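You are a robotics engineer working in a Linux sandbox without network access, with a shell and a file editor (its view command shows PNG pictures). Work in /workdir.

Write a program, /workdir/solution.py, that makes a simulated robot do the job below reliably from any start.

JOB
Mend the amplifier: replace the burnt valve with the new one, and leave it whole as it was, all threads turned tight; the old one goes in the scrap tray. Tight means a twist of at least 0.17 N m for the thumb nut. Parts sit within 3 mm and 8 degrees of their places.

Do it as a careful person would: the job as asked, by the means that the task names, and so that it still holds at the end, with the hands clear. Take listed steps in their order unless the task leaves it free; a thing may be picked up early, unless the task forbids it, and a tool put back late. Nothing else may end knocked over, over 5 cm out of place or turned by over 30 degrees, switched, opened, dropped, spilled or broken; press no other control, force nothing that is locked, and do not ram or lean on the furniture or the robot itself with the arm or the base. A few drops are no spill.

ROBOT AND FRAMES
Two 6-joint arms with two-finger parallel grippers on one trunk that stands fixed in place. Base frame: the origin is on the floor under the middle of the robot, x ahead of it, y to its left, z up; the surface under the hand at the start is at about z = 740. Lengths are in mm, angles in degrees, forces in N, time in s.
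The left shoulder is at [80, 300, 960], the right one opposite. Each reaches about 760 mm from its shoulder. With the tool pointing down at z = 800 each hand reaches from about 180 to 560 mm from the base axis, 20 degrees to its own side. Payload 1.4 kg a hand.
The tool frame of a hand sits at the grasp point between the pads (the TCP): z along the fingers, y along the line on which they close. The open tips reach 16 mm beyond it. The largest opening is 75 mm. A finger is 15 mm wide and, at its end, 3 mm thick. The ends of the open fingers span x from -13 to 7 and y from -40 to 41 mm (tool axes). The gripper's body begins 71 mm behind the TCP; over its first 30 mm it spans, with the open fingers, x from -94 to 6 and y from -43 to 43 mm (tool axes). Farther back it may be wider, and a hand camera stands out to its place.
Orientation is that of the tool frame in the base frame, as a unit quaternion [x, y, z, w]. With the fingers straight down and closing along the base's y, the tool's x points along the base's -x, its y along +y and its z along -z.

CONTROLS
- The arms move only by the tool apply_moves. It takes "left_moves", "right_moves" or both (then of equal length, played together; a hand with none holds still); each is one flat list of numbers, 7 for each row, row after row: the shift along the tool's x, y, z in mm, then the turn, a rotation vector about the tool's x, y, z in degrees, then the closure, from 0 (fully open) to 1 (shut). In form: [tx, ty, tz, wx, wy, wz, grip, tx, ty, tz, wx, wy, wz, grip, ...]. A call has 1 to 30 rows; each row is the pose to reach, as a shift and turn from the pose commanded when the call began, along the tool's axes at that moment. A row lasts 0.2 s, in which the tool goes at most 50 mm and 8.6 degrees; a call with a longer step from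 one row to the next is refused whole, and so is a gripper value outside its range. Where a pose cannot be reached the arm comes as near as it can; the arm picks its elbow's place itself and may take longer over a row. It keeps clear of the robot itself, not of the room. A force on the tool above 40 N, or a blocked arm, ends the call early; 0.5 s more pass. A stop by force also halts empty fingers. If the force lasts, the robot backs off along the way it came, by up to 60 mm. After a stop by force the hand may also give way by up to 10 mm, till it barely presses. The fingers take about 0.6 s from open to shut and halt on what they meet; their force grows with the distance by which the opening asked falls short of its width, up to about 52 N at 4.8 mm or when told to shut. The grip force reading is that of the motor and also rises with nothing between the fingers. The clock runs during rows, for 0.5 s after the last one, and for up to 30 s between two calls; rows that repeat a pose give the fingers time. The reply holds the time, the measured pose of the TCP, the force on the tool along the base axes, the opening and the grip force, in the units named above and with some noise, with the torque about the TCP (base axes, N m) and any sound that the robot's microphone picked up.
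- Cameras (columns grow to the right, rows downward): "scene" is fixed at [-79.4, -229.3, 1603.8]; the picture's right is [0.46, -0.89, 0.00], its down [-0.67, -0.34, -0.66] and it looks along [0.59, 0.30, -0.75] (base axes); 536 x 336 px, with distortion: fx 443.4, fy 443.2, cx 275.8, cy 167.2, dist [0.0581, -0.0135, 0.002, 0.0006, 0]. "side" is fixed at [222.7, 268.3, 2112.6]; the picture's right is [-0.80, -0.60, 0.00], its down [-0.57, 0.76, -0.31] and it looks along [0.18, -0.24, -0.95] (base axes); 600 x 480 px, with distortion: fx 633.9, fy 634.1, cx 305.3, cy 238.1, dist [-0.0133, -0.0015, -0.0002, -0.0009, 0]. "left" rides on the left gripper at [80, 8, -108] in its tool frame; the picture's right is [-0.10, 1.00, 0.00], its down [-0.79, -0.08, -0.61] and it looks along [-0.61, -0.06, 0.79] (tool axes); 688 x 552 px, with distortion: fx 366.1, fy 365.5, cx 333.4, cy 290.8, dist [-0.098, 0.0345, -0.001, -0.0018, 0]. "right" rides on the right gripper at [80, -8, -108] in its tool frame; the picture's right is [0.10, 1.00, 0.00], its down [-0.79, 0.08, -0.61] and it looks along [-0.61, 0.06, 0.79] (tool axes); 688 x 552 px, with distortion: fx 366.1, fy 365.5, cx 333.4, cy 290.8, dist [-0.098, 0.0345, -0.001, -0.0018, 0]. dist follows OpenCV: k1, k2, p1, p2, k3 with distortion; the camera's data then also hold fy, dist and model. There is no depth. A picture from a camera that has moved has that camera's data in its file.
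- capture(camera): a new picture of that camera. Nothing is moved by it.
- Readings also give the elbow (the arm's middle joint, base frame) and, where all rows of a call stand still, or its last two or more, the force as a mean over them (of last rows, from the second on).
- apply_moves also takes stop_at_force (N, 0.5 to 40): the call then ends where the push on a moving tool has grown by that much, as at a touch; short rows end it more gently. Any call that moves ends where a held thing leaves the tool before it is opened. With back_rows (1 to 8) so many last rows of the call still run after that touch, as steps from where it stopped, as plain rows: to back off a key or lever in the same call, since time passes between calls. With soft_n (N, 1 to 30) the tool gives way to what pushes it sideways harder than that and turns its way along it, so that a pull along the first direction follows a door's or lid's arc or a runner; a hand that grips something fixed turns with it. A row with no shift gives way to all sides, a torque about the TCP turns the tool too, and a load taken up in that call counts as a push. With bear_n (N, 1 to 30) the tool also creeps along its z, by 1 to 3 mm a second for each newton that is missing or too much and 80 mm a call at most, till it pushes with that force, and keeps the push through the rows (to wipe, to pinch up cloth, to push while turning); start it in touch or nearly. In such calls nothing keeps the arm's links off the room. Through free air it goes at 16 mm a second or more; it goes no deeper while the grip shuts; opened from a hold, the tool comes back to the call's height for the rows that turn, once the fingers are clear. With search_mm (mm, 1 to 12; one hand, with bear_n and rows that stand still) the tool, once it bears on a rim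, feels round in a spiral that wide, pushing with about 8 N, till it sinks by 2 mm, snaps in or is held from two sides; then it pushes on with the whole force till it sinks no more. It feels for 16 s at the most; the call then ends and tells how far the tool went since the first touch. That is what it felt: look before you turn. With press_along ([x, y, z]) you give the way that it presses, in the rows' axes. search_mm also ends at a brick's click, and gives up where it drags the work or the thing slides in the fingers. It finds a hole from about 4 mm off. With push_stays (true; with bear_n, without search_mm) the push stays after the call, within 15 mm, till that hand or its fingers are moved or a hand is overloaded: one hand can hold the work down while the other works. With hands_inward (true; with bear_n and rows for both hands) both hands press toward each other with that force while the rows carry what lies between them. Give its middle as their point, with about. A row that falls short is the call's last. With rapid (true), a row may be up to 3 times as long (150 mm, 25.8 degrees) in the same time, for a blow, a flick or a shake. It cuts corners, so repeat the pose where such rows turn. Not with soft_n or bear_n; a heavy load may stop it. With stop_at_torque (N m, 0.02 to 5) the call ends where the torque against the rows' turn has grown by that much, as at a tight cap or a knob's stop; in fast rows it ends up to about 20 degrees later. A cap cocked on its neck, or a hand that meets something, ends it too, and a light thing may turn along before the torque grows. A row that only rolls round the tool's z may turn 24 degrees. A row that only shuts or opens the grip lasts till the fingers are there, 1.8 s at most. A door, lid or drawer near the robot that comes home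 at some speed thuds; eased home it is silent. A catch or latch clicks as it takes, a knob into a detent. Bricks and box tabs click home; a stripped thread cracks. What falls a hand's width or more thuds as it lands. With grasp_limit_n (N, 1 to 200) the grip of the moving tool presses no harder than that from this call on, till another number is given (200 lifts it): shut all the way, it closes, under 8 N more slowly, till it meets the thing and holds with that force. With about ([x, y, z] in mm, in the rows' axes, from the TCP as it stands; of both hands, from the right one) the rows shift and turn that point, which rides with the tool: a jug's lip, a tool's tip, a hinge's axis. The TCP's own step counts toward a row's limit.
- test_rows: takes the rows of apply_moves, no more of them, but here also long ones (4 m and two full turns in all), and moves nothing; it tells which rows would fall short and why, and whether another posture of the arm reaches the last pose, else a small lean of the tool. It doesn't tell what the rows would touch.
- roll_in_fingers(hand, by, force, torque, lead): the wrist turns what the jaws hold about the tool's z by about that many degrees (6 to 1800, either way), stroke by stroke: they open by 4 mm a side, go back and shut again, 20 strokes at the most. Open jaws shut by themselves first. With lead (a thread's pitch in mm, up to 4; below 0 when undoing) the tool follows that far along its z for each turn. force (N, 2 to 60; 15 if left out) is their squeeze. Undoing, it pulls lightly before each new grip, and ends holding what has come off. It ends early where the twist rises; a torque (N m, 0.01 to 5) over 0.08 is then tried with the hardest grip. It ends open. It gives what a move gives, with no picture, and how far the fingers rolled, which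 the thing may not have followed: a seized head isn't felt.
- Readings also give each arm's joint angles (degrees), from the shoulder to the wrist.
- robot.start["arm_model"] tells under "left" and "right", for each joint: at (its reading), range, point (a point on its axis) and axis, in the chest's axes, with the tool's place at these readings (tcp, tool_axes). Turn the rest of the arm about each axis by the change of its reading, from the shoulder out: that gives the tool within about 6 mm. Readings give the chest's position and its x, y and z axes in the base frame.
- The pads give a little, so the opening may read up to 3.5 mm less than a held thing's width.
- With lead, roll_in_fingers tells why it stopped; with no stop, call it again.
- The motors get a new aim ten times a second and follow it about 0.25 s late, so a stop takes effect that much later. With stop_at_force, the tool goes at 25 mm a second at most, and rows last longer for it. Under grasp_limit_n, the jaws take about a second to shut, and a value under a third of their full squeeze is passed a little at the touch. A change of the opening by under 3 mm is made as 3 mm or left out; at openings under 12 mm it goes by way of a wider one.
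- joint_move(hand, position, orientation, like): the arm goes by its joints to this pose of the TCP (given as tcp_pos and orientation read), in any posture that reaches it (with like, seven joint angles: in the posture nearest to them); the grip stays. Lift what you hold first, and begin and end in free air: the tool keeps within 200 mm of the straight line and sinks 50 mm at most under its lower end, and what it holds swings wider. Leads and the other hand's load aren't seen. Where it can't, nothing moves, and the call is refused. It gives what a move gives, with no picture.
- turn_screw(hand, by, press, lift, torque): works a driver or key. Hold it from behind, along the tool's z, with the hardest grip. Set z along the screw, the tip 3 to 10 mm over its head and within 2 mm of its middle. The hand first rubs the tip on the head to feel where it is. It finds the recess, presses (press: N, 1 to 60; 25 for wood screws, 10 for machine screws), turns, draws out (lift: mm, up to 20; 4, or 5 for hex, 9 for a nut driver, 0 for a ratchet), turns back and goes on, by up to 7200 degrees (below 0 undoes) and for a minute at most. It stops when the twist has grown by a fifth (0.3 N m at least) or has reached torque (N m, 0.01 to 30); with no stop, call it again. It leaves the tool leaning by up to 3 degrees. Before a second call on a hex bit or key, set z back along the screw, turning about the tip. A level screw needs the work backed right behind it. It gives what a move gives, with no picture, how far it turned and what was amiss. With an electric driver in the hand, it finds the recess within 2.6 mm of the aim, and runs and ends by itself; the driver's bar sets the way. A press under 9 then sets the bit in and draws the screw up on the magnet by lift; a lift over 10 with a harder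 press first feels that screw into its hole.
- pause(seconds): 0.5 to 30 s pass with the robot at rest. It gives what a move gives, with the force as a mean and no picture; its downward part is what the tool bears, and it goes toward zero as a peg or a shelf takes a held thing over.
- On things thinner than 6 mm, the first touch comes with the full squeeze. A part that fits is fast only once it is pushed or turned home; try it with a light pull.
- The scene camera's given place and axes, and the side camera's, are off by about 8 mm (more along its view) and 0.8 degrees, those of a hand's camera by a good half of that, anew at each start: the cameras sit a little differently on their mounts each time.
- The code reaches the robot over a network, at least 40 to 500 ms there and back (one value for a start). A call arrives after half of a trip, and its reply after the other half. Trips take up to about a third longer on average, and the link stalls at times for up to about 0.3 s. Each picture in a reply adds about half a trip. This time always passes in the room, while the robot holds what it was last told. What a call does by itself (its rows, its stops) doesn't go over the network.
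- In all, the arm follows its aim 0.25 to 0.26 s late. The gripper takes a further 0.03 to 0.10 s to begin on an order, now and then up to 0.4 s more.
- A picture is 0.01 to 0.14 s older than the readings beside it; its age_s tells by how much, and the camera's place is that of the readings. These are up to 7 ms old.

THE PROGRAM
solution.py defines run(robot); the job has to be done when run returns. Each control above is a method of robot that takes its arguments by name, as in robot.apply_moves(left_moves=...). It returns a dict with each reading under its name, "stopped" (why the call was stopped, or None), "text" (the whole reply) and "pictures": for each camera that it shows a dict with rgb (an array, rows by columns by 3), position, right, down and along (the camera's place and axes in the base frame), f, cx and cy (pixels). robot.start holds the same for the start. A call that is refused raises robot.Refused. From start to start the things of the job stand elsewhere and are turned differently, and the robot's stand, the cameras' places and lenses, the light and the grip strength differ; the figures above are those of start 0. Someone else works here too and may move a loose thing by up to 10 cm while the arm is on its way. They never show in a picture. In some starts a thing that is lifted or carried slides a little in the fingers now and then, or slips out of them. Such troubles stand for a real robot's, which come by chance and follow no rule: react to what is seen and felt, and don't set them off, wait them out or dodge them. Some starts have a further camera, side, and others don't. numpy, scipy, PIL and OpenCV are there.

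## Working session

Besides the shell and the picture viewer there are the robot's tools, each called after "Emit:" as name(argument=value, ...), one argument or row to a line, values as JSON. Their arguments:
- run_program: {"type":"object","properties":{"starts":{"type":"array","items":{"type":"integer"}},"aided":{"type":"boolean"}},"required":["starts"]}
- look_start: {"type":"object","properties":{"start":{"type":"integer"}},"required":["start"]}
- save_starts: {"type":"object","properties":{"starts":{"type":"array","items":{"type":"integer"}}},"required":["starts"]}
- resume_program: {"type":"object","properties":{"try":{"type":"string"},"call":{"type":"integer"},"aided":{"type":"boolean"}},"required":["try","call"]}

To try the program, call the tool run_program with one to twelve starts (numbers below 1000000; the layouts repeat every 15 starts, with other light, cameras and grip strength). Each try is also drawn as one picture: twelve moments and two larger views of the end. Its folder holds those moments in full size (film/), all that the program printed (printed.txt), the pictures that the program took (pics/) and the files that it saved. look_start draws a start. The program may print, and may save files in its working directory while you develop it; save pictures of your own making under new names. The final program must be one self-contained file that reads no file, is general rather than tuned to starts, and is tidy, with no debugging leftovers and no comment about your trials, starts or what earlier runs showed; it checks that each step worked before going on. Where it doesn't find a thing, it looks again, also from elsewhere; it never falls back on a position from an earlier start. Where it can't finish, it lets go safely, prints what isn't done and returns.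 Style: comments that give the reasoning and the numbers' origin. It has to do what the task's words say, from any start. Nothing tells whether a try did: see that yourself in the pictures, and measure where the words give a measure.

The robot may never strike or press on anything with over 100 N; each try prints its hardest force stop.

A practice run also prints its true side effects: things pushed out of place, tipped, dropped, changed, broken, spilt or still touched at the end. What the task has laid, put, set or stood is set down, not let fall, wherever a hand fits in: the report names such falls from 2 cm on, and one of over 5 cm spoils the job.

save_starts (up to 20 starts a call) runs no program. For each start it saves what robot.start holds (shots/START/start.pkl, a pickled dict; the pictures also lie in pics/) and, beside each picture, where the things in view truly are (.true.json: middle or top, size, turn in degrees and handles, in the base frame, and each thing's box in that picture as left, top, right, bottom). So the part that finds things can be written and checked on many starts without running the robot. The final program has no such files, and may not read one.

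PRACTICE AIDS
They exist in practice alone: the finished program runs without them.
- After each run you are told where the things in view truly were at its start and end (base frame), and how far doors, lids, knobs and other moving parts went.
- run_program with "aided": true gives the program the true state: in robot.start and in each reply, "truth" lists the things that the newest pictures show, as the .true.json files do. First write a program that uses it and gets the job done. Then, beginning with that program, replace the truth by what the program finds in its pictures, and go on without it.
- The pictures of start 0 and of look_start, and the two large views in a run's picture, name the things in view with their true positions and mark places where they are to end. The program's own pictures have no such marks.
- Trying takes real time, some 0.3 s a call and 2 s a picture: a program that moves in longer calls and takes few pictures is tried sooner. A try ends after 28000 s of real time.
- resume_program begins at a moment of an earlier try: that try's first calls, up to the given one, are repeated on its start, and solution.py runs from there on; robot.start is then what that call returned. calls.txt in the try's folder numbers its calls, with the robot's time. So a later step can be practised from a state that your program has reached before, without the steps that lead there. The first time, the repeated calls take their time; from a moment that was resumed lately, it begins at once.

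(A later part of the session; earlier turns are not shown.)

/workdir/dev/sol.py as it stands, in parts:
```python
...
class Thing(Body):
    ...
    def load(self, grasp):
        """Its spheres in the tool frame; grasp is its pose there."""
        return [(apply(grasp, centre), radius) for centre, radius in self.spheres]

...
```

View /workdir/v/a.png

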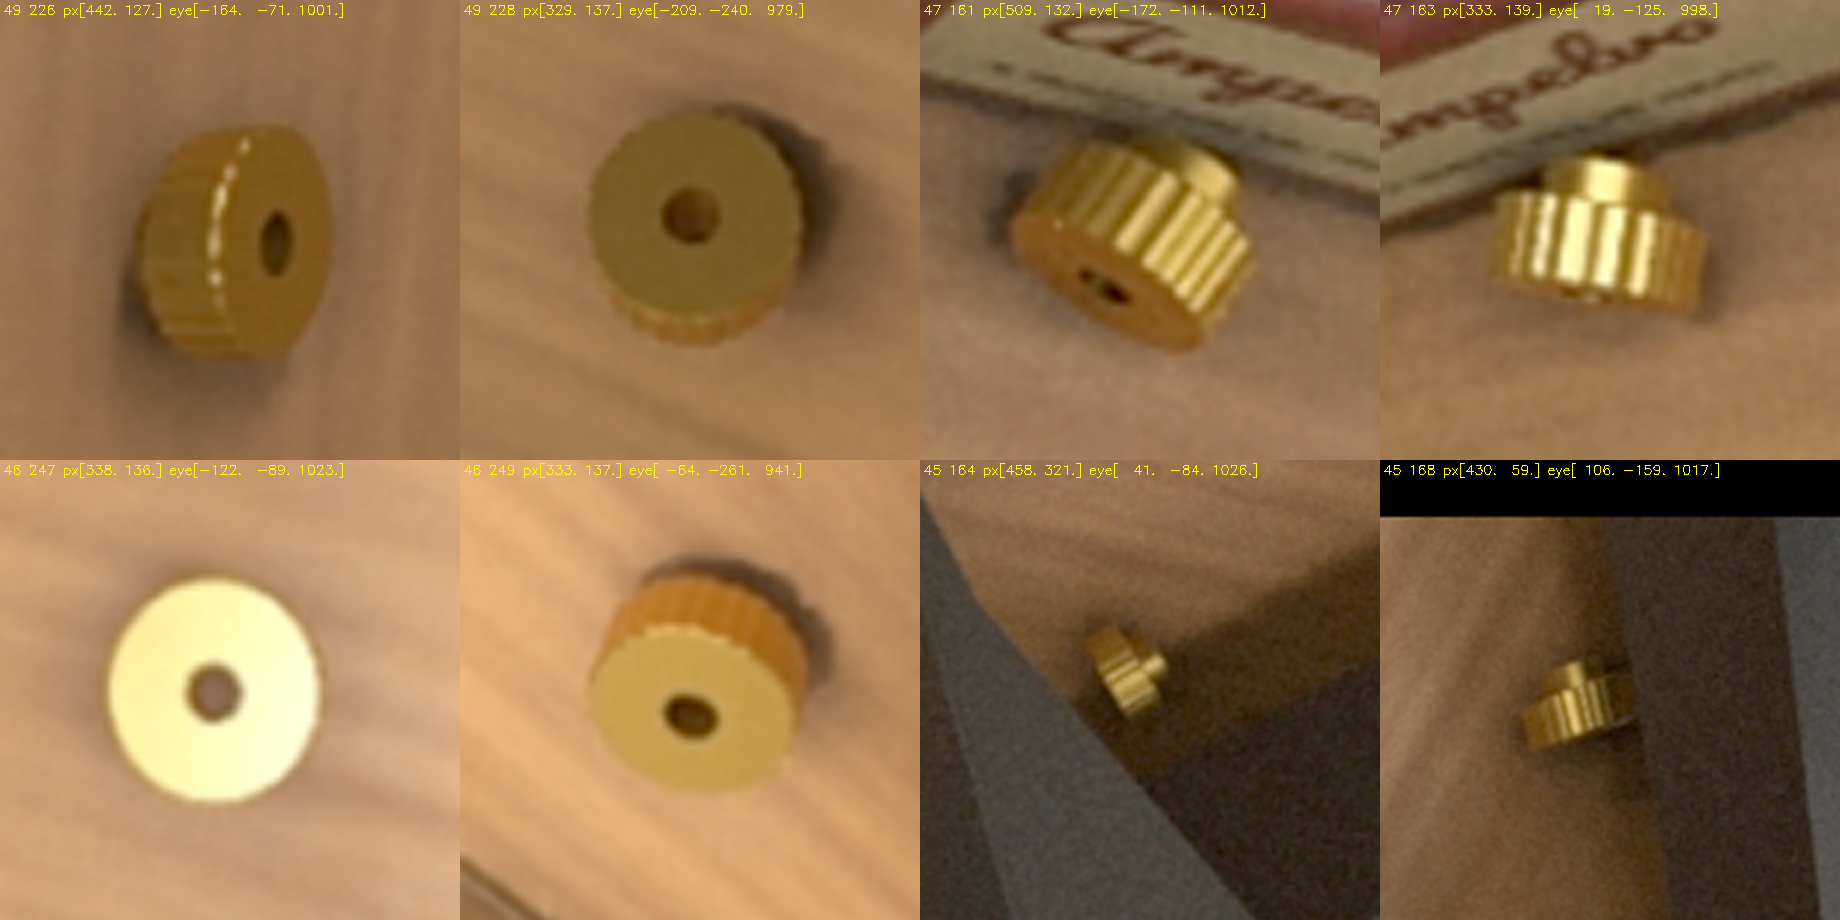

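```bash
cd /workdir && cat > dev/cl.py <<'E'
import pickle,sys,numpy as np
np.set_printoptions(precision=1,suppress=True,linewidth=200)
L=pickle.load(open('/workdir/runs/%s/log.pkl'%sys.argv[1],'rb'))['log']
for a in sys.argv[2:]:
  lo,hi=map(int,a.split('-'))
  for n in range(lo,hi+1):
    e=L[n-1];r=e['r'];kw=e['kw']
    if 'refused' in r: print(n,e['name'],r['refused'][:150]);continue
    if e['name']=='capture': print(n,'capture');continue
    h=kw.get('hand') or ('left' if 'left_moves' in kw else 'right');m=np.reshape(kw.get(h+'_moves',[0]*7),(-1,7))
    print(n,e['name'][:5],len(m),m[-1],'p',np.array(r[h+'_tcp_pos']),'F',np.array(r[h+'_contact_force']),r[h+'_opening'],np.array(r[h+'_joint angles']).round().astype(int),(r['stopped'] or '')[:20])
    if r['stopped'] or 'out of reach' in r['text']: print(m[:5],[l[:260] for l in r['text'].split('\n') if not l.startswith(('left_','right_','chest','time'))])
E
python3 dev/cl.py 039_start48 128-136 174-176; python3 dev/cl.py 039_start47 260-263; python3 dev/cl.py 039_start49 264-264 670-670
```

```text
128 apply 23 [  -8.5   -2.9   -0.3  -45.9   -0.1 -121.5    1. ] p [469.1  20.2 913.5] F [-6.8  7.7 -2.1] 22.1 [ 37  50   0  48  73 111  66] 
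129 apply 1 [ 0.   0.   0.  -0.  -0.   0.   0.5] p [468.   19.6 917.3] F [-3.6  3.7 -1.8] 36.1 [ 37  50   0  47  74 111  66] 
130 apply 21 [ -3.5   5.3  11.5  46.8   1.2 122.1   0.5] p [470.5  25.5 914. ] F [-6.4  2.9 -2.3] 36.1 [ 33  49   0  49  72  74 -65] 
131 apply 2 [-3.3  1.3 -7.9 -1.6  0.1  0.1  1. ] p [471.   25.2 914.6] F [-1.3 -0.5 -0.2] 22.9 [ 33  49   0  49  72  74 -66] 
132 apply 23 [  -9.1   -3.5   -0.4  -45.8    0.6 -121.9    1. ] p [469.2  20.  916.7] F [-6.4  7.6 -2.8] 22.9 [ 37  50   0  47  73 111  66] 
133 apply 1 [ 0.  -0.   0.   0.  -0.   0.   0.5] p [469.3  18.9 924. ] F [-4.8  4.4 -1.7] 35.9 [ 37  50   0  46  75 111  66] 
134 apply 21 [ -2.6   5.3  13.6  46.7   1.2 122.1   0.5] p [466.2  21.  911. ] F [-2.7  3.  -2.3] 35.9 [ 37  49   0  49  72 110  63] stopped in row 3 (le
[[ 0.2 -1.9 -4.8  2.8  0.3  3.5  0.5]
 [ 0.4 -3.4 -9.6  5.7  0.4  7.1  0.5]
 [-3.7 -0.9 -8.   7.9  0.3 13.3  0.5]
 [-6.2  0.8 -7.  10.3  0.1 19.7  0.5]
 [-6.4  1.3 -6.9 12.7 -0.1 26.4  0.5]] ["left joints allow a turn about the tool's z of: [190.0, -50.0]", 'stops so far: 1, the hardest at 40 N', 'stopped in row 3 (left hand): the force on the tool passed its limit at 40 N (the readings are from after the stop); the commanded pose is now the measured one']
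135 joint 1 [0 0 0 0 0 0 0] p [466.6  21.4 911.1] F [ 1.3 -0.9  0.4] 35.9 [ 37  49   0  49  72 110  63] 
136 apply 1 [-0.6 -0.9 -1.2  0.4 -0.1 -0.2  0.5] p [466.4  21.1 911.2] F [ 3.1 -1.9  2.1] 35.9 [ 37  49   0  49  72 110  63] 
174 apply 23 [  -9.8   -3.    -0.6  -45.5    0.4 -122.     1. ] p [469.1  20.4 916.9] F [-6.1  6.1 -4.3] 22.3 [ 37  50   0  47  74 111  67] 
175 apply 1 [ 0.   0.   0.  -0.  -0.  -0.   0.5] p [467.7  20.3 920.6] F [-4.6  4.6 -1.9] 36.1 [ 37  50   0  46  75 111  67] 
176 apply 21 [ -3.4   5.7  14.7  46.5   1.1 122.1   0.5] p [465.4  22.4 910.9] F [-3.4  3.  -0.7] 36.3 [ 37  49   0  49  72 111  63] stopped in row 3 (le
[[ -0.2  -1.7  -5.2   2.8   0.2   3.5   0.5]
 [ -0.4  -2.9 -10.3   5.7   0.2   7.1   0.5]
 [ -4.6  -0.3  -8.5   7.9   0.   13.3   0.5]
 [ -7.4   1.5  -7.3  10.2  -0.1  19.6   0.5]
 [ -7.6   2.   -7.3  12.6  -0.3  26.4   0.5]] ["left joints allow a turn about the tool's z of: [190.0, -50.0]", 'stops so far: 2, the hardest at 40 N', 'stopped in row 3 (left hand): the force on the tool passed its limit at 40 N (the readings are from after the stop); the commanded pose is now the measured one']
260 apply 5 [ -8.3   0.5 -19.4   0.6   0.6  -0.    1. ] p [ 529.4 -137.4  950.4] F [-8.8 -2.5 -3.6] 23.1 [ 17  54   0  32  83  72 -56] 
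261 capture
262 apply 6 [-40.   90.6  57.9  -2.9  -5.2  19.1   1. ] p [ 517.7 -125.1  932.9] F [-7.9 -2.2 -2.1] 22.9 [ 19  52   0  40  78  72 -51] stopped in row 3 (ri
[[-18.2  23.   18.4  -0.5  -1.8   6.1   1. ]
 [-31.6  52.   37.1  -1.4  -3.5  12.2   1. ]
 [-39.8  86.3  55.2  -2.7  -5.1  18.3   1. ]
 [-40.   90.6  57.9  -2.9  -5.2  19.1   1. ]
 [-40.   90.6  57.9  -2.9  -5.2  19.1   1. ]] ["right joints allow a turn about the tool's z of: [30.0, -60.0]", 'stops so far: 1, the hardest at 40 N', 'stopped in row 3 (right hand): the force on the tool passed its limit at 40 N (the readings are from after the stop); the commanded pose is now the measured one']
263 joint 1 [0 0 0 0 0 0 0] p [ 515.7 -126.5  932.4] F [3.  0.5 0.8] 22.9 [ 19  52   0  40  79  72 -52] 
264 apply 7 [-30.5  97.4 -18.6  18.5 -12.4  21.1   0.5] p [202.4 298.9 918.9] F [2.  0.4 1.4] 36.1 [-40 -46   0 152  58  66  37] 
[[ -9.5  25.1 -16.7   5.2  -1.1   5.    0.5]
 [-16.9  50.4 -25.2  10.1  -3.5  10.1   0.5]
 [-23.   74.  -25.9  14.5  -7.   15.2   0.5]
 [-29.3  94.7 -20.   18.1 -11.6  20.4   0.5]
 [-30.5  97.4 -18.6  18.5 -12.4  21.1   0.5]] ["left hand out of reach, approached as far as the arm can: row 5 (row 5: the arm would meet the robot's body; short by 4.0 mm and 1.0 degrees)", "left joints allow a turn about the tool's z of: [20.0, 0.0]"]
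670 apply 11 [ 56.9 -70.    5.6 -12.8 -24.1 -55.    0.5] p [191.  240.9 915.2] F [ 0.3 -1.5  1.8] 36.1 [ 37 -39   0 145  56  96 -19] 
[[ 11.9  -8.7  -5.2  -1.9  -2.5  -6.8   0.5]
 [ 22.7 -18.   -8.5  -3.7  -5.2 -13.6   0.5]
 [ 32.  -27.5 -10.1  -5.5  -7.9 -20.4   0.5]
 [ 39.9 -37.   -9.9  -7.1 -10.7 -27.1   0.5]
 [ 46.3 -46.2  -8.3  -8.6 -13.6 -33.8   0.5]] ["left hand out of reach, approached as far as the arm can: row 8 (row 8: the arm would meet the robot's body; short by 7.0 mm and 6.0 degrees)", "left joints allow a turn about the tool's z of: [80.0, 0.0]"]
```

```bash
cd /workdir; wc src/*.py; cat src/10_geometry.py src/20_vision.py
```

```text
   181    901   6168 src/10_geometry.py
   313   2331  17160 src/20_vision.py
   357   2547  19355 src/30_arm.py
   141   1218   7782 src/40_parts.py
   663   4456  36487 src/50_job.py
   136   1054   8685 src/52_fallen.py
   251   1456  12920 src/55_valves.py
   267   1626  13881 src/60_nuts.py
   104    558   4983 src/80_steps.py
     6     19    152 src/90_run.py
  2419  16166 127573 total
"""Replace the amplifier's burnt valve.  Lengths in mm, angles in degrees, forces in N."""
import itertools
from contextlib import suppress
from functools import partial

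import cv2
import numpy as np
from numpy.linalg import inv, norm
from scipy.spatial.transform import Rotation

TABLE = 740.0
UP = np.array([0.0, 0.0, 1.0])


class Trouble(Exception):
    """A step did not work out; missing is a thing that wasn't where it should be."""

    def __init__(self, what, missing=None):
        super().__init__(what)
        self.missing = missing


class NoView(Trouble):
    """The camera can't be brought to see a place."""


# ---------------------------------------------------------------- frames

def rot(x=0.0, y=0.0, z=0.0):
    """Rotation matrix of a rotation vector."""
    return cv2.Rodrigues(np.radians([float(x), float(y), float(z)]))[0]


def rotvec(R):
    return Rotation.from_matrix(R[..., :3, :3]).as_rotvec(degrees=True)


def frame(p=(0, 0, 0), R=None):
    T = np.eye(4)
    T[:3, 3] = p
    if R is not None:
        T[:3, :3] = R
    return T


def placed(x, y, yaw, z=0.0):
    return frame((x, y, z), rot(z=yaw))


def apply(T, points):
    return np.asarray(points, float) @ T[:3, :3].T + T[:3, 3]


def unit(v):
    return v / np.maximum(norm(v, axis=-1, keepdims=True), 1e-9)


def wrap(angle):
    return (angle + 180) % 360 - 180


def bearing(v):
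    return float(np.degrees(np.arctan2(v[1], v[0])))


def heading(angle):
    return np.array([np.cos(np.radians(angle)), np.sin(np.radians(angle)), 0.0])


def between(a, b):
    """Angle between two directions."""
    return float(np.degrees(np.arccos(np.clip(unit(a) @ unit(b), -1, 1))))


def motion(x, pivot=np.zeros(3)):
    """Rigid motion: a turn by x[3:] about the pivot, then a shift by x[:3]."""
    R = rot(*x[3:])
    return frame(pivot - R @ pivot + x[:3], R)


def motion_of(M, pivot):
    return np.r_[apply(M, pivot) - pivot, rotvec(M)]


def raised(T, dz):
    return frame(dz * UP) @ T


def blend(T0, T1, count):
    """Poses on the straight way from T0 to T1, without T0."""
    turn = rotvec(T1 @ inv(T0))
    return [frame(T0[:3, 3] + s * (T1[:3, 3] - T0[:3, 3]), rot(*(s * turn)) @ T0[:3, :3])
            for s in np.arange(1, count + 1) / count]


def attitude(yaw, pitch, lean=0.0):
    """Tool axes.  With all three zero the fingers point down and the camera is behind them (-x);
    pitch swings the fingers forward about their closing line, lean swings them sideways."""
    return rot(z=yaw) @ rot(x=lean) @ rot(y=-pitch) @ np.diag([-1.0, 1.0, -1.0])


def tool_at(place, R, point=(0, 0, 0)):
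    """The tool's pose that brings the given point of it to a place."""
    return frame(place - R @ point, R)


# ---------------------------------------------------------------- kinematics
# The chain of robot.start["arm_model"] with the upper arm upright and the forearm level, both arms
# counted the same way round: base yaw, shoulder, elbow, wrist pitch, wrist yaw, roll.

SIDE = {"left": 1, "right": -1}
LINKS = np.array([[0, 0, 0], [20, 0, 0], [0, 0, 264], [245, 0, 60], [74, 0, 0], [0, 0, 0]], float)
AXES = (2, 1, 1, 1, 2, 0)
FLANGE = frame((166.3, 0, -44), rot(y=90))
LOW = np.array([-148, -88, -88, -88, -88, -118.0])
HIGH = np.array([148, 118, 85, 88, 88, 118.0])


def shoulder(hand):
    return np.array([60.0, 300.0 * SIDE[hand], 960.0])


def chain(hand, q):
    """Frames of the six joints and the tool, for one or many sets of joint angles."""
    q = np.radians(q)
    T = np.broadcast_to(frame(shoulder(hand)), q.shape[:-1] + (4, 4))
    frames = []
    for j, axis in enumerate(AXES):
        step = np.array(np.broadcast_to(frame(LINKS[j]), T.shape))
        a, b = (axis + 1) % 3, (axis + 2) % 3
        step[..., a, a] = step[..., b, b] = np.cos(q[..., j])
        step[..., b, a] = np.sin(q[..., j])
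        step[..., a, b] = -step[..., b, a]
        T = T @ step
        frames.append(T)
    return np.stack(frames + [T @ FLANGE], -3)


def forward(hand, q):
    return chain(hand, q)[..., 6, :, :]


def inverse(hand, T):
    """Elbow-up joint angles of one or many tool poses; NaN beyond the arm's length."""
    F = np.asarray(T) @ inv(FLANGE)
    wrist = F[..., :3, 3] - shoulder(hand)
    yaw = np.arctan2(wrist[..., 1], wrist[..., 0])
    out = np.stack([np.cos(yaw), np.sin(yaw), 0 * yaw], -1)
    across = np.stack([-np.sin(yaw), np.cos(yaw), 0 * yaw], -1)
    along = F[..., :3, 0]
    swing = np.arcsin(np.clip((along * across).sum(-1), -1, 1))
    dip = (np.arctan2(-along[..., 2], (along * out).sum(-1)) + np.pi / 2) % (2 * np.pi) - np.pi / 2
    r = (wrist * out).sum(-1) - LINKS[1, 0] - LINKS[4, 0] * np.cos(dip)
    h = wrist[..., 2] + LINKS[4, 0] * np.sin(dip)
    a, b, d = norm(LINKS[2]), norm(LINKS[3]), np.hypot(r, h)
    with np.errstate(invalid="ignore"):
        upper = np.pi / 2 - np.arctan2(h, r) - np.arccos((a * a + d * d - b * b) / (2 * a * d))
        elbow = np.arcsin((a * a + b * b - d * d) / (2 * a * b)) + np.arctan2(LINKS[3, 2], LINKS[3, 0])
    normal = out * np.sin(dip)[..., None] + UP * np.cos(dip)[..., None]
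    roll = np.arctan2((F[..., :3, 1] * normal).sum(-1), (F[..., :3, 2] * normal).sum(-1))
    return np.degrees(np.stack([yaw, upper, elbow, dip - upper - elbow, swing, roll], -1))


def slack(q):
    """Degrees left to the nearest joint limit.  The elbow is straight at -76 degrees; from -62 on
    small corrections of the tool would need large ones of the joints, so that counts as a limit."""
    left = np.minimum(np.minimum(q - LOW, HIGH - q).min(-1), q[..., 2] + 62)
    return np.nan_to_num(left, nan=-99.0)


def strain(q):
    """0 to 1 as the arm stretches out.  The hand truly lies up to 15 mm beyond where it is read, so
    from an elbow of -42 degrees on the arm may be at its end unawares, and then falls short."""
    return np.clip(np.nan_to_num(-42 - q[..., 2]) / 15, 0, 1)


def tool_slopes(hand, q, point=(0, 0, 0)):
    """Columns: shift of a point of the tool and the tool's turn, for one degree of each joint."""
    F = chain(hand, q)
    axes = F[np.arange(6), :3, AXES]
    return np.c_[np.radians(np.cross(axes, apply(F[6], point) - F[:6, :3, 3])), axes].T

# ---------------------------------------------------------------- edge fitting
# Things are modelled as boxes and cylinders.  Their visible edges are projected into a picture and
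# moved till they lie on colour steps of the expected kind.

# Typical RGB of each material's top and side faces; only the ratios between them are used.
COLOURS = {
    "table": ((160, 108, 62), (160, 108, 62)), "red": ((100, 48, 48), (85, 42, 32)),
    "dark": ((60, 56, 54), (44, 36, 32)), "cream": ((165, 145, 110), (165, 145, 110)),
    "brass": ((160, 122, 45), (105, 68, 20)), "steel": ((170, 160, 150), (110, 95, 85)),
    "slot": ((28, 20, 18), (28, 20, 18)), "white": ((190, 180, 165), (150, 135, 120)),
    "ply": ((190, 150, 90), (125, 90, 45)), "hole": ((100, 70, 35), (100, 70, 35)),
    "glass": ((110, 92, 76), (110, 92, 76)),
    "black": ((45, 41, 39), (45, 41, 39)), "bore": ((60, 40, 12), (60, 40, 12)),
    "milk": ((170, 160, 145), (170, 160, 145)),
}


def features(rgb):
    """Log brightness, red over green, green over blue: their steps don't depend on light or cast."""
    r, g, b = np.moveaxis(np.log(np.asarray(rgb, np.float32) + 12), -1, 0)
    return np.stack([0.3 * (r + g), 1.6 * (r - g), 1.2 * (g - b)], -1)


def face_steps():
    """The step of the features across an edge between any two faces.  Cameras blur hue more than
    brightness, so only half of the change in hue shows at the edge itself."""
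    faces = np.reshape(list(COLOURS.values()), (-1, 3)).astype(float)
< truncated lines 256-273 >
..."]), picture["cy"]], [0, 0, 1]])
        self.dist = np.array(picture.get("dist", np.zeros(5)), float)
        u, _, v = np.linalg.svd(np.c_[picture["right"], picture["down"], picture["along"]])
        self.pose = frame(picture["position"], u @ v)
        self.hidden = np.zeros((self.height, self.width), np.uint8)
        self.smooth = cv2.GaussianBlur(self.rgb.astype(np.float32), (0, 0), 0.7)
        self.features = features(self.smooth)
        self.slopes = {}

    @property
    def eye(self):
        return self.pose[:3, 3]

    def project(self, points):
        c = apply(inv(self.pose), points)
        x, y = np.moveaxis(c[..., :2] / np.maximum(c[..., 2:], 1e-3), -1, 0)
        k1, k2, p1, p2, k3 = self.dist
        r = np.minimum(x * x + y * y, 2.2)    # the lens polynomial only holds inside the picture
        g = 1 + r * (k1 + r * (k2 + r * k3))
        u = x * g + 2 * p1 * x * y + p2 * (r + 2 * x * x)
        v = y * g + p1 * (r + 2 * y * y) + 2 * p2 * x * y
        return np.stack([self.K[0, 0] * u + self.K[0, 2], self.K[1, 1] * v + self.K[1, 2]], -1)

    def rays(self, pixels):
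        n = cv2.undistortPointsIter(np.reshape(pixels, (-1, 1, 2)).astype(float), self.K, self.dist,
                                    None, None, (cv2.TERM_CRITERIA_COUNT, 20, 0)).reshape(-1, 2)
        return unit(np.c_[n, np.ones(len(n))] @ self.pose[:3, :3].T)

    def at_height(self, pixels, z):
        d = self.rays(pixels)
        return self.eye + d * ((z - self.eye[2]) / np.minimum(d[:, 2:], -1e-3))

    def sample(self, image, pixels, outside=0):
        p = np.atleast_3d(pixels).astype(np.float32) if pixels.ndim == 3 else pixels[None].astype(np.float32)
        how = cv2.INTER_NEAREST if image.dtype == np.uint8 else cv2.INTER_LINEAR
        got = cv2.remap(image, p[..., 0], p[..., 1], how, borderValue=outside)
        return got if pixels.ndim == 3 else got[0]

    def shows(self, pixels):
        """Which pixels are inside the picture and not covered by the hand."""
        return self.sample(self.hidden, pixels, 1) == 0

    def slope_table(self, blur):
        """Direction of the colour gradient at each pixel, blurred and flattened, with an empty border."""
        if not self.slopes:
            soft = cv2.GaussianBlur(self.features, (0, 0), 1.0)
            g = np.concatenate([cv2.Sobel(soft, cv2.CV_32F, 1, 0), cv2.Sobel(soft, cv2.CV_32F, 0, 1)], 2) / 8
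            g /= np.sqrt((g * g).sum(2, keepdims=True) + 0.035 ** 2)    # wood grain stays below 0.035
            g[self.hidden > 0] = 0
            self.slopes[0] = g
        if blur not in self.slopes:
            soft = cv2.GaussianBlur(self.slopes[0], (0, 0), blur)
            self.slopes[blur] = np.pad(soft, ((1, 1), (1, 1), (0, 0))).reshape(-1, 6)
        return self.slopes[blur]

    def edge_score(self, pixels, expected, blur):
        """How well each set of pixels lies on gradients like the expected ones."""
        u, v = np.moveaxis(np.clip(pixels + 1.5, 0, (self.width + 1, self.height + 1)).astype(np.int32), -1, 0)
        return np.einsum("zpk,pk->z", self.slope_table(blur).take(v * (self.width + 2) + u, 0), expected)


class Body:
    """A rigid thing.  Solids are (material, box) with box = (x0, x1, y0, y1, z0, z1) or (material,
    cylinder) with cylinder = (x, y, radius, z0, z1).  Material None only hides what lies behind."""

    def __init__(self, solids, pose=None, step=3.0):
        self.solids, self.step = solids, step
        self.pose = np.eye(4) if pose is None else pose
        parts = [part for k, (material, size) in enumerate(solids) if material for part in self.rims(k, size)]
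        self.fixed_edges = parts

    def rims(self, k, size):
        if len(size) == 5:
            x, y, r, z0, z1 = size
            a = np.linspace(0, 2 * np.pi, max(10, int(9 * r / self.step)), endpoint=False)
            for z in (z0, z1) if z1 - z0 > 1 else (z1,):
                yield k, np.c_[x + r * np.cos(a), y + r * np.sin(a), z + 0 * a], np.c_[-np.sin(a), np.cos(a), 0 * a]
            return
        spans = np.reshape(size, (3, 2))
        faces = [s if s[1] - s[0] > 1 else s[1:] for s in spans]
        for a, (lo, hi) in enumerate(spans):
            if hi - lo > 5:
                t = np.linspace(lo + 2.5, hi - 2.5, max(1, int((hi - lo - 2) / self.step)))
                for u in faces[(a + 1) % 3]:
                    for v in faces[(a + 2) % 3]:
                        yield k, np.roll(np.c_[t, u + 0 * t, v + 0 * t], a, 1), np.tile(np.eye(3)[a], (len(t), 1))

    def edges(self, eye):
        """Points, directions, solids and radii of curvature of all edges, with the cylinders'
        outlines as seen from the eye."""
        ex, ey, _ = apply(inv(self.pose), eye)
        parts = [(*part, 0) for part in self.fixed_edges]
        for k, (material, size) in enumerate(self.solids):
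            if material and len(size) == 5 and size[4] - size[3] > 4:
                x, y, r, z0, z1 = size
                z = np.arange(z0 + 1.5, z1 - 1, 0.7 * self.step)
                half = np.degrees(np.arccos(r / max(np.hypot(ex - x, ey - y), r)))
                for angle in bearing((ex - x, ey - y)) + np.array([-half, half]):
                    parts.append((k, (x, y, 0) + r * heading(angle) + z[:, None] * UP, np.tile(UP, (len(z), 1)), r))
        solid, points, directions, radius = zip(*parts)
        counts = [len(p) for p in points]
        return (apply(self.pose, np.vstack(points)), np.vstack(directions) @ self.pose[:3, :3].T,
                np.repeat(solid, counts), np.repeat(radius, counts))

    def intercept(self, eye, rays, depth, face):
        """Shorten depth, and note the face, where a ray meets this body first."""
        o, d = apply(inv(self.pose), eye), rays @ self.pose[:3, :3]
        d = np.where(np.abs(d) < 1e-9, 1e-9, d)
        for material, size in self.solids:
            if len(size) == 6:
                t = np.sort((np.reshape(size, (3, 2)) - o[:, None]) / d[:, :, None], 2)
                enter, leave, cap = t[:, :, 0].max(1), t[:, :, 1].min(1), t[:, 2, 0]
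            else:
                c = o[:2] - size[:2]
                a, b = (d[:, :2] ** 2).sum(1), d[:, :2] @ c
                root = np.sqrt(np.maximum(b * b - a * (c @ c - size[2] ** 2), 0))
                cap, end = np.sort((np.array(size[3:]) - o[2]) / d[:, 2:], 1).T
                enter, leave = np.maximum((-b - root) / a, cap), np.minimum((-b + root) / a, end)
            hit = (enter < leave) & (enter > 0) & (enter < depth)
            depth[hit] = enter[hit]
            face[hit] = FACE_INDEX[material] + (cap < enter)[hit] if material else -1


def cast(bodies, eye, rays):
    """Distance to, and face index of, what each ray meets first; the table if nothing else."""
    depth = np.where(rays[:, 2] < -0.02, (TABLE - eye[2]) / np.minimum(rays[:, 2], -0.02), 5000.0)
    face = np.zeros(len(rays), int)
    for body in bodies:
        body.intercept(eye, rays, depth, face)
    return depth, face


class Outline:
    """The visible edge points of some bodies, with the normal and the colour step of each.
    aloft: what lies behind them need not be the table, it may as well be pale or dark."""

    def __init__(self, view, bodies, others=(), border=0, aloft=False):
        found = [body.edges(view.eye) for body in bodies]
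        points, tangents, solid, radius = (np.concatenate(part) for part in zip(*found))
        body = np.concatenate([np.full(len(part[0]), i) for i, part in enumerate(found)])
        rays, distance = unit(points - view.eye), norm(points - view.eye, axis=1)
        across = np.cross(rays, tangents)
        aside = unit(across) * 1.5 / view.K[0, 0]
        (t1, f1), (t2, f2) = (cast([*bodies, *others], view.eye, unit(rays + s * aside)) for s in (1, -1))
        step = FACE_STEPS[f1, f2]
        pixels = view.project(points)
        # A ray that passes just inside a round outline meets the surface well before that outline.
        inside = 1.5 * distance / view.K[0, 0]
        nearer = 1.5 + 3 * inside + np.sqrt(2 * radius * inside) / np.maximum(norm(across, axis=1), 0.25)
        keep = ((np.abs(np.minimum(t1, t2) - distance) < nearer)
                & (f1 >= 0) & (f2 >= 0) & (norm(step, axis=1) > 0.05) & (norm(across, axis=1) > 0.25)
                & (rays @ view.pose[:3, 2] > 0.4) & (pixels > 3 - border).all(1)
                & (pixels < np.array([view.width, view.height]) - 4 + border).all(1))
        self.points, self.steps, pixels = points[keep], unit(step[keep]), pixels[keep]
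        self.body, self.solid = body[keep], solid[keep]
        self.rivals = []
        for face in (FACE_INDEX["white"], FACE_INDEX["black"]) if aloft else ():
            rival = FACE_STEPS[np.where(f1, f1, face), np.where(f2, f2, face)][keep]
            self.rivals.append(unit(rival) * (norm(rival, axis=1, keepdims=True) > 0.2))
        along = unit(view.project(self.points + 0.2 * tangents[keep]) - pixels)
        self.normals = along[:, ::-1] * (-1, 1)
        side = view.project(self.points + 0.2 * unit(across[keep])) - pixels
        self.normals *= np.sign((side * self.normals).sum(1))[:, None]

    def gradients(self):
        return (self.normals[:, :, None] * self.steps[:, None, :]).reshape(-1, 6).astype(np.float32)


def pixel_jacobian(view, points, pivot):
    here = view.project(points)
    return np.stack([view.project(apply(motion(d, pivot), points)) - here for d in 0.02 * np.eye(6)], -1) / 0.02


def rough_guesses(view, outline, spread, pivot):
    """The few best of some thousand random motions, narrowed down on ever sharper gradients."""
    rng = np.random.default_rng(0)
    some = rng.permutation(len(outline.points))[:260]
    pixels, expected = view.project(outline.points[some]), outline.gradients()[some]
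    J = pixel_jacobian(view, outline.points[some], pivot) @ spread
    across = np.einsum("pi,pik->pk", outline.normals[some], J)
    metric = across.T @ across / len(across)    # z @ metric @ z: mean square shift of the edges in pixels
    size = spread.shape[1]
    guesses = rng.normal(size=(2400, size)) * rng.choice([0.5, 1, 1, 1], (2400, 1))
    for blur, reach, keep in ((4, 4, 40), (4, 2.5, 30), (2, 1.5, 20), (2, 1, 12), (1, 0.6, 4)):
        moved = pixels + (guesses @ J.reshape(-1, size).T).reshape(len(guesses), -1, 2)
        ranked = guesses[np.argsort(-view.edge_score(moved, expected, blur))[:600]]
        best = []
        while len(ranked) and len(best) < keep:
            best.append(ranked[0])
            d = ranked - ranked[0]
            ranked = ranked[((d @ metric) * d).sum(1) > max(1.3 * reach, 2.5) ** 2]
        jitter = np.linalg.cholesky(inv(metric / reach ** 2 + 4 * np.eye(size)))
        guesses = np.vstack([best, np.repeat(best, 35, 0) + rng.normal(size=(35 * len(best), size)) @ jitter.T])
    return best


def edge_candidates(view, pixels, outline, reach):
    """Along each normal: where the picture's edges lie (pixels) and how like the expected step they are."""
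    t = np.arange(-reach - 1, reach + 1.01, 0.5)
    line = pixels[:, None] + t[None, :, None] * outline.normals[:, None]
    along = 1.2 * (outline.normals[:, ::-1] * (-1, 1))[:, None]
    colour, plain = (sum(view.sample(image, line + s * along) for s in (-1, 0, 1)) / 3
                     for image in (view.features, view.smooth))
    seen = view.shows(line).all(1) & view.shows(line[:, [0, -1]] + 2 * along).all(1)
    step = (colour[:, 2:] - colour[:, :-2])[:, 1:-1]
    size = norm(step, axis=2) + 1e-6
    cosine = np.einsum("ptk,rpk->rpt", step, [outline.steps, *outline.rivals]).max(0) / size
    likeness = np.clip(cosine, 0, 1) ** 2 * np.minimum(size / 0.06, 1)
    # The place comes from the plain values, as the logarithm would pull it to the dark side.
    slope = norm(plain[:, 2:] - plain[:, :-2], axis=2)
    a, b, c = slope[:, :-2], slope[:, 1:-1], slope[:, 2:]
    peak = (b > a) & (b >= c) & (size > 0.018) & seen[:, None]
    place = t[2:-2] + 0.25 * peak * (a - c) / np.minimum(a - 2 * b + c, -1e-6)
    return place, peak * likeness * np.sqrt(b / (b.max(1, keepdims=True) + 1e-6)), seen


class Fit:
    """Robust least squares for the motion spread @ z (z of unit variance) of an outline."""

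    # Edges are found to half a pixel, but some eight neighbouring points share each error.
    VARIANCE = 0.5 ** 2 * 8

    def __init__(self, view, outline, spread, pivot, z, reaches):
        rows = np.arange(len(outline.points))
        for reach in reaches:
            points = apply(motion(spread @ z, pivot), outline.points)
            place, likeness, self.seen = edge_candidates(view, view.project(points), outline, reach)
            full = np.einsum("pi,pik->pk", outline.normals, pixel_jacobian(view, points, pivot))
            J, dz = full @ spread, np.zeros(len(z))
            for width in np.maximum(reach * np.array([0.5, 0.35, 0.25, 0.2, 0.2]), 0.6):
                weights = likeness / (1 + ((place - (J @ dz)[:, None]) / width) ** 2) ** 2
                pick = weights.argmax(1)
                self.weights, target = weights[rows, pick], place[rows, pick]
                A = J.T * self.weights / self.VARIANCE
                dz = np.linalg.solve(A @ J + np.eye(len(z)), A @ target - z)
            z = z + dz
        self.z, self.outline, self.residuals = z, outline, target - J @ dz
        self.information = (full.T * self.weights) @ full / self.VARIANCE
        self.motion = motion(spread @ z, pivot)
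        moved = view.project(apply(self.motion, outline.points)) - view.project(outline.points)
        self.shift = float(np.sqrt(np.mean((moved * outline.normals).sum(1) ** 2)))    # of the edges, in pixels
        self.support = float(self.weights.sum())
        self.quality = self.support / max(int(self.seen.sum()), 12)


def fit(view, bodies, spread, pivot, others=(), aloft=False):
    """The motion that lays the bodies on the picture, or None if they are out of view.
    spread: six deviations (shift, turn about the pivot) or a root of their covariance."""
    spread = np.diag(spread) if np.ndim(spread) == 1 else spread
    spread, pivot = spread[:, spread.any(0)].astype(float), np.array(pivot, float)
    outline = Outline(view, bodies, others, 30, aloft)
    if len(outline.points) < 8:
        return None
    guesses = rough_guesses(view, outline, spread, pivot) + [np.zeros(spread.shape[1])]
    best = max((Fit(view, outline, spread, pivot, z, (5, 2.5)) for z in guesses),
               key=lambda f: f.support - 0.5 * f.z @ f.z)
    # What is visible, and where cylinders have their outline, has changed with the motion.
    before = [body.pose for body in bodies]
    for body in bodies:
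        body.pose = best.motion @ body.pose
    outline = Outline(view, bodies, others, 0, aloft)
    for body, pose in zip(bodies, before):
        body.pose = pose
    if len(outline.points) < 8:
        return None
    outline.points = apply(inv(best.motion), outline.points)
    return Fit(view, outline, spread, pivot, best.z, (3, 2))
```

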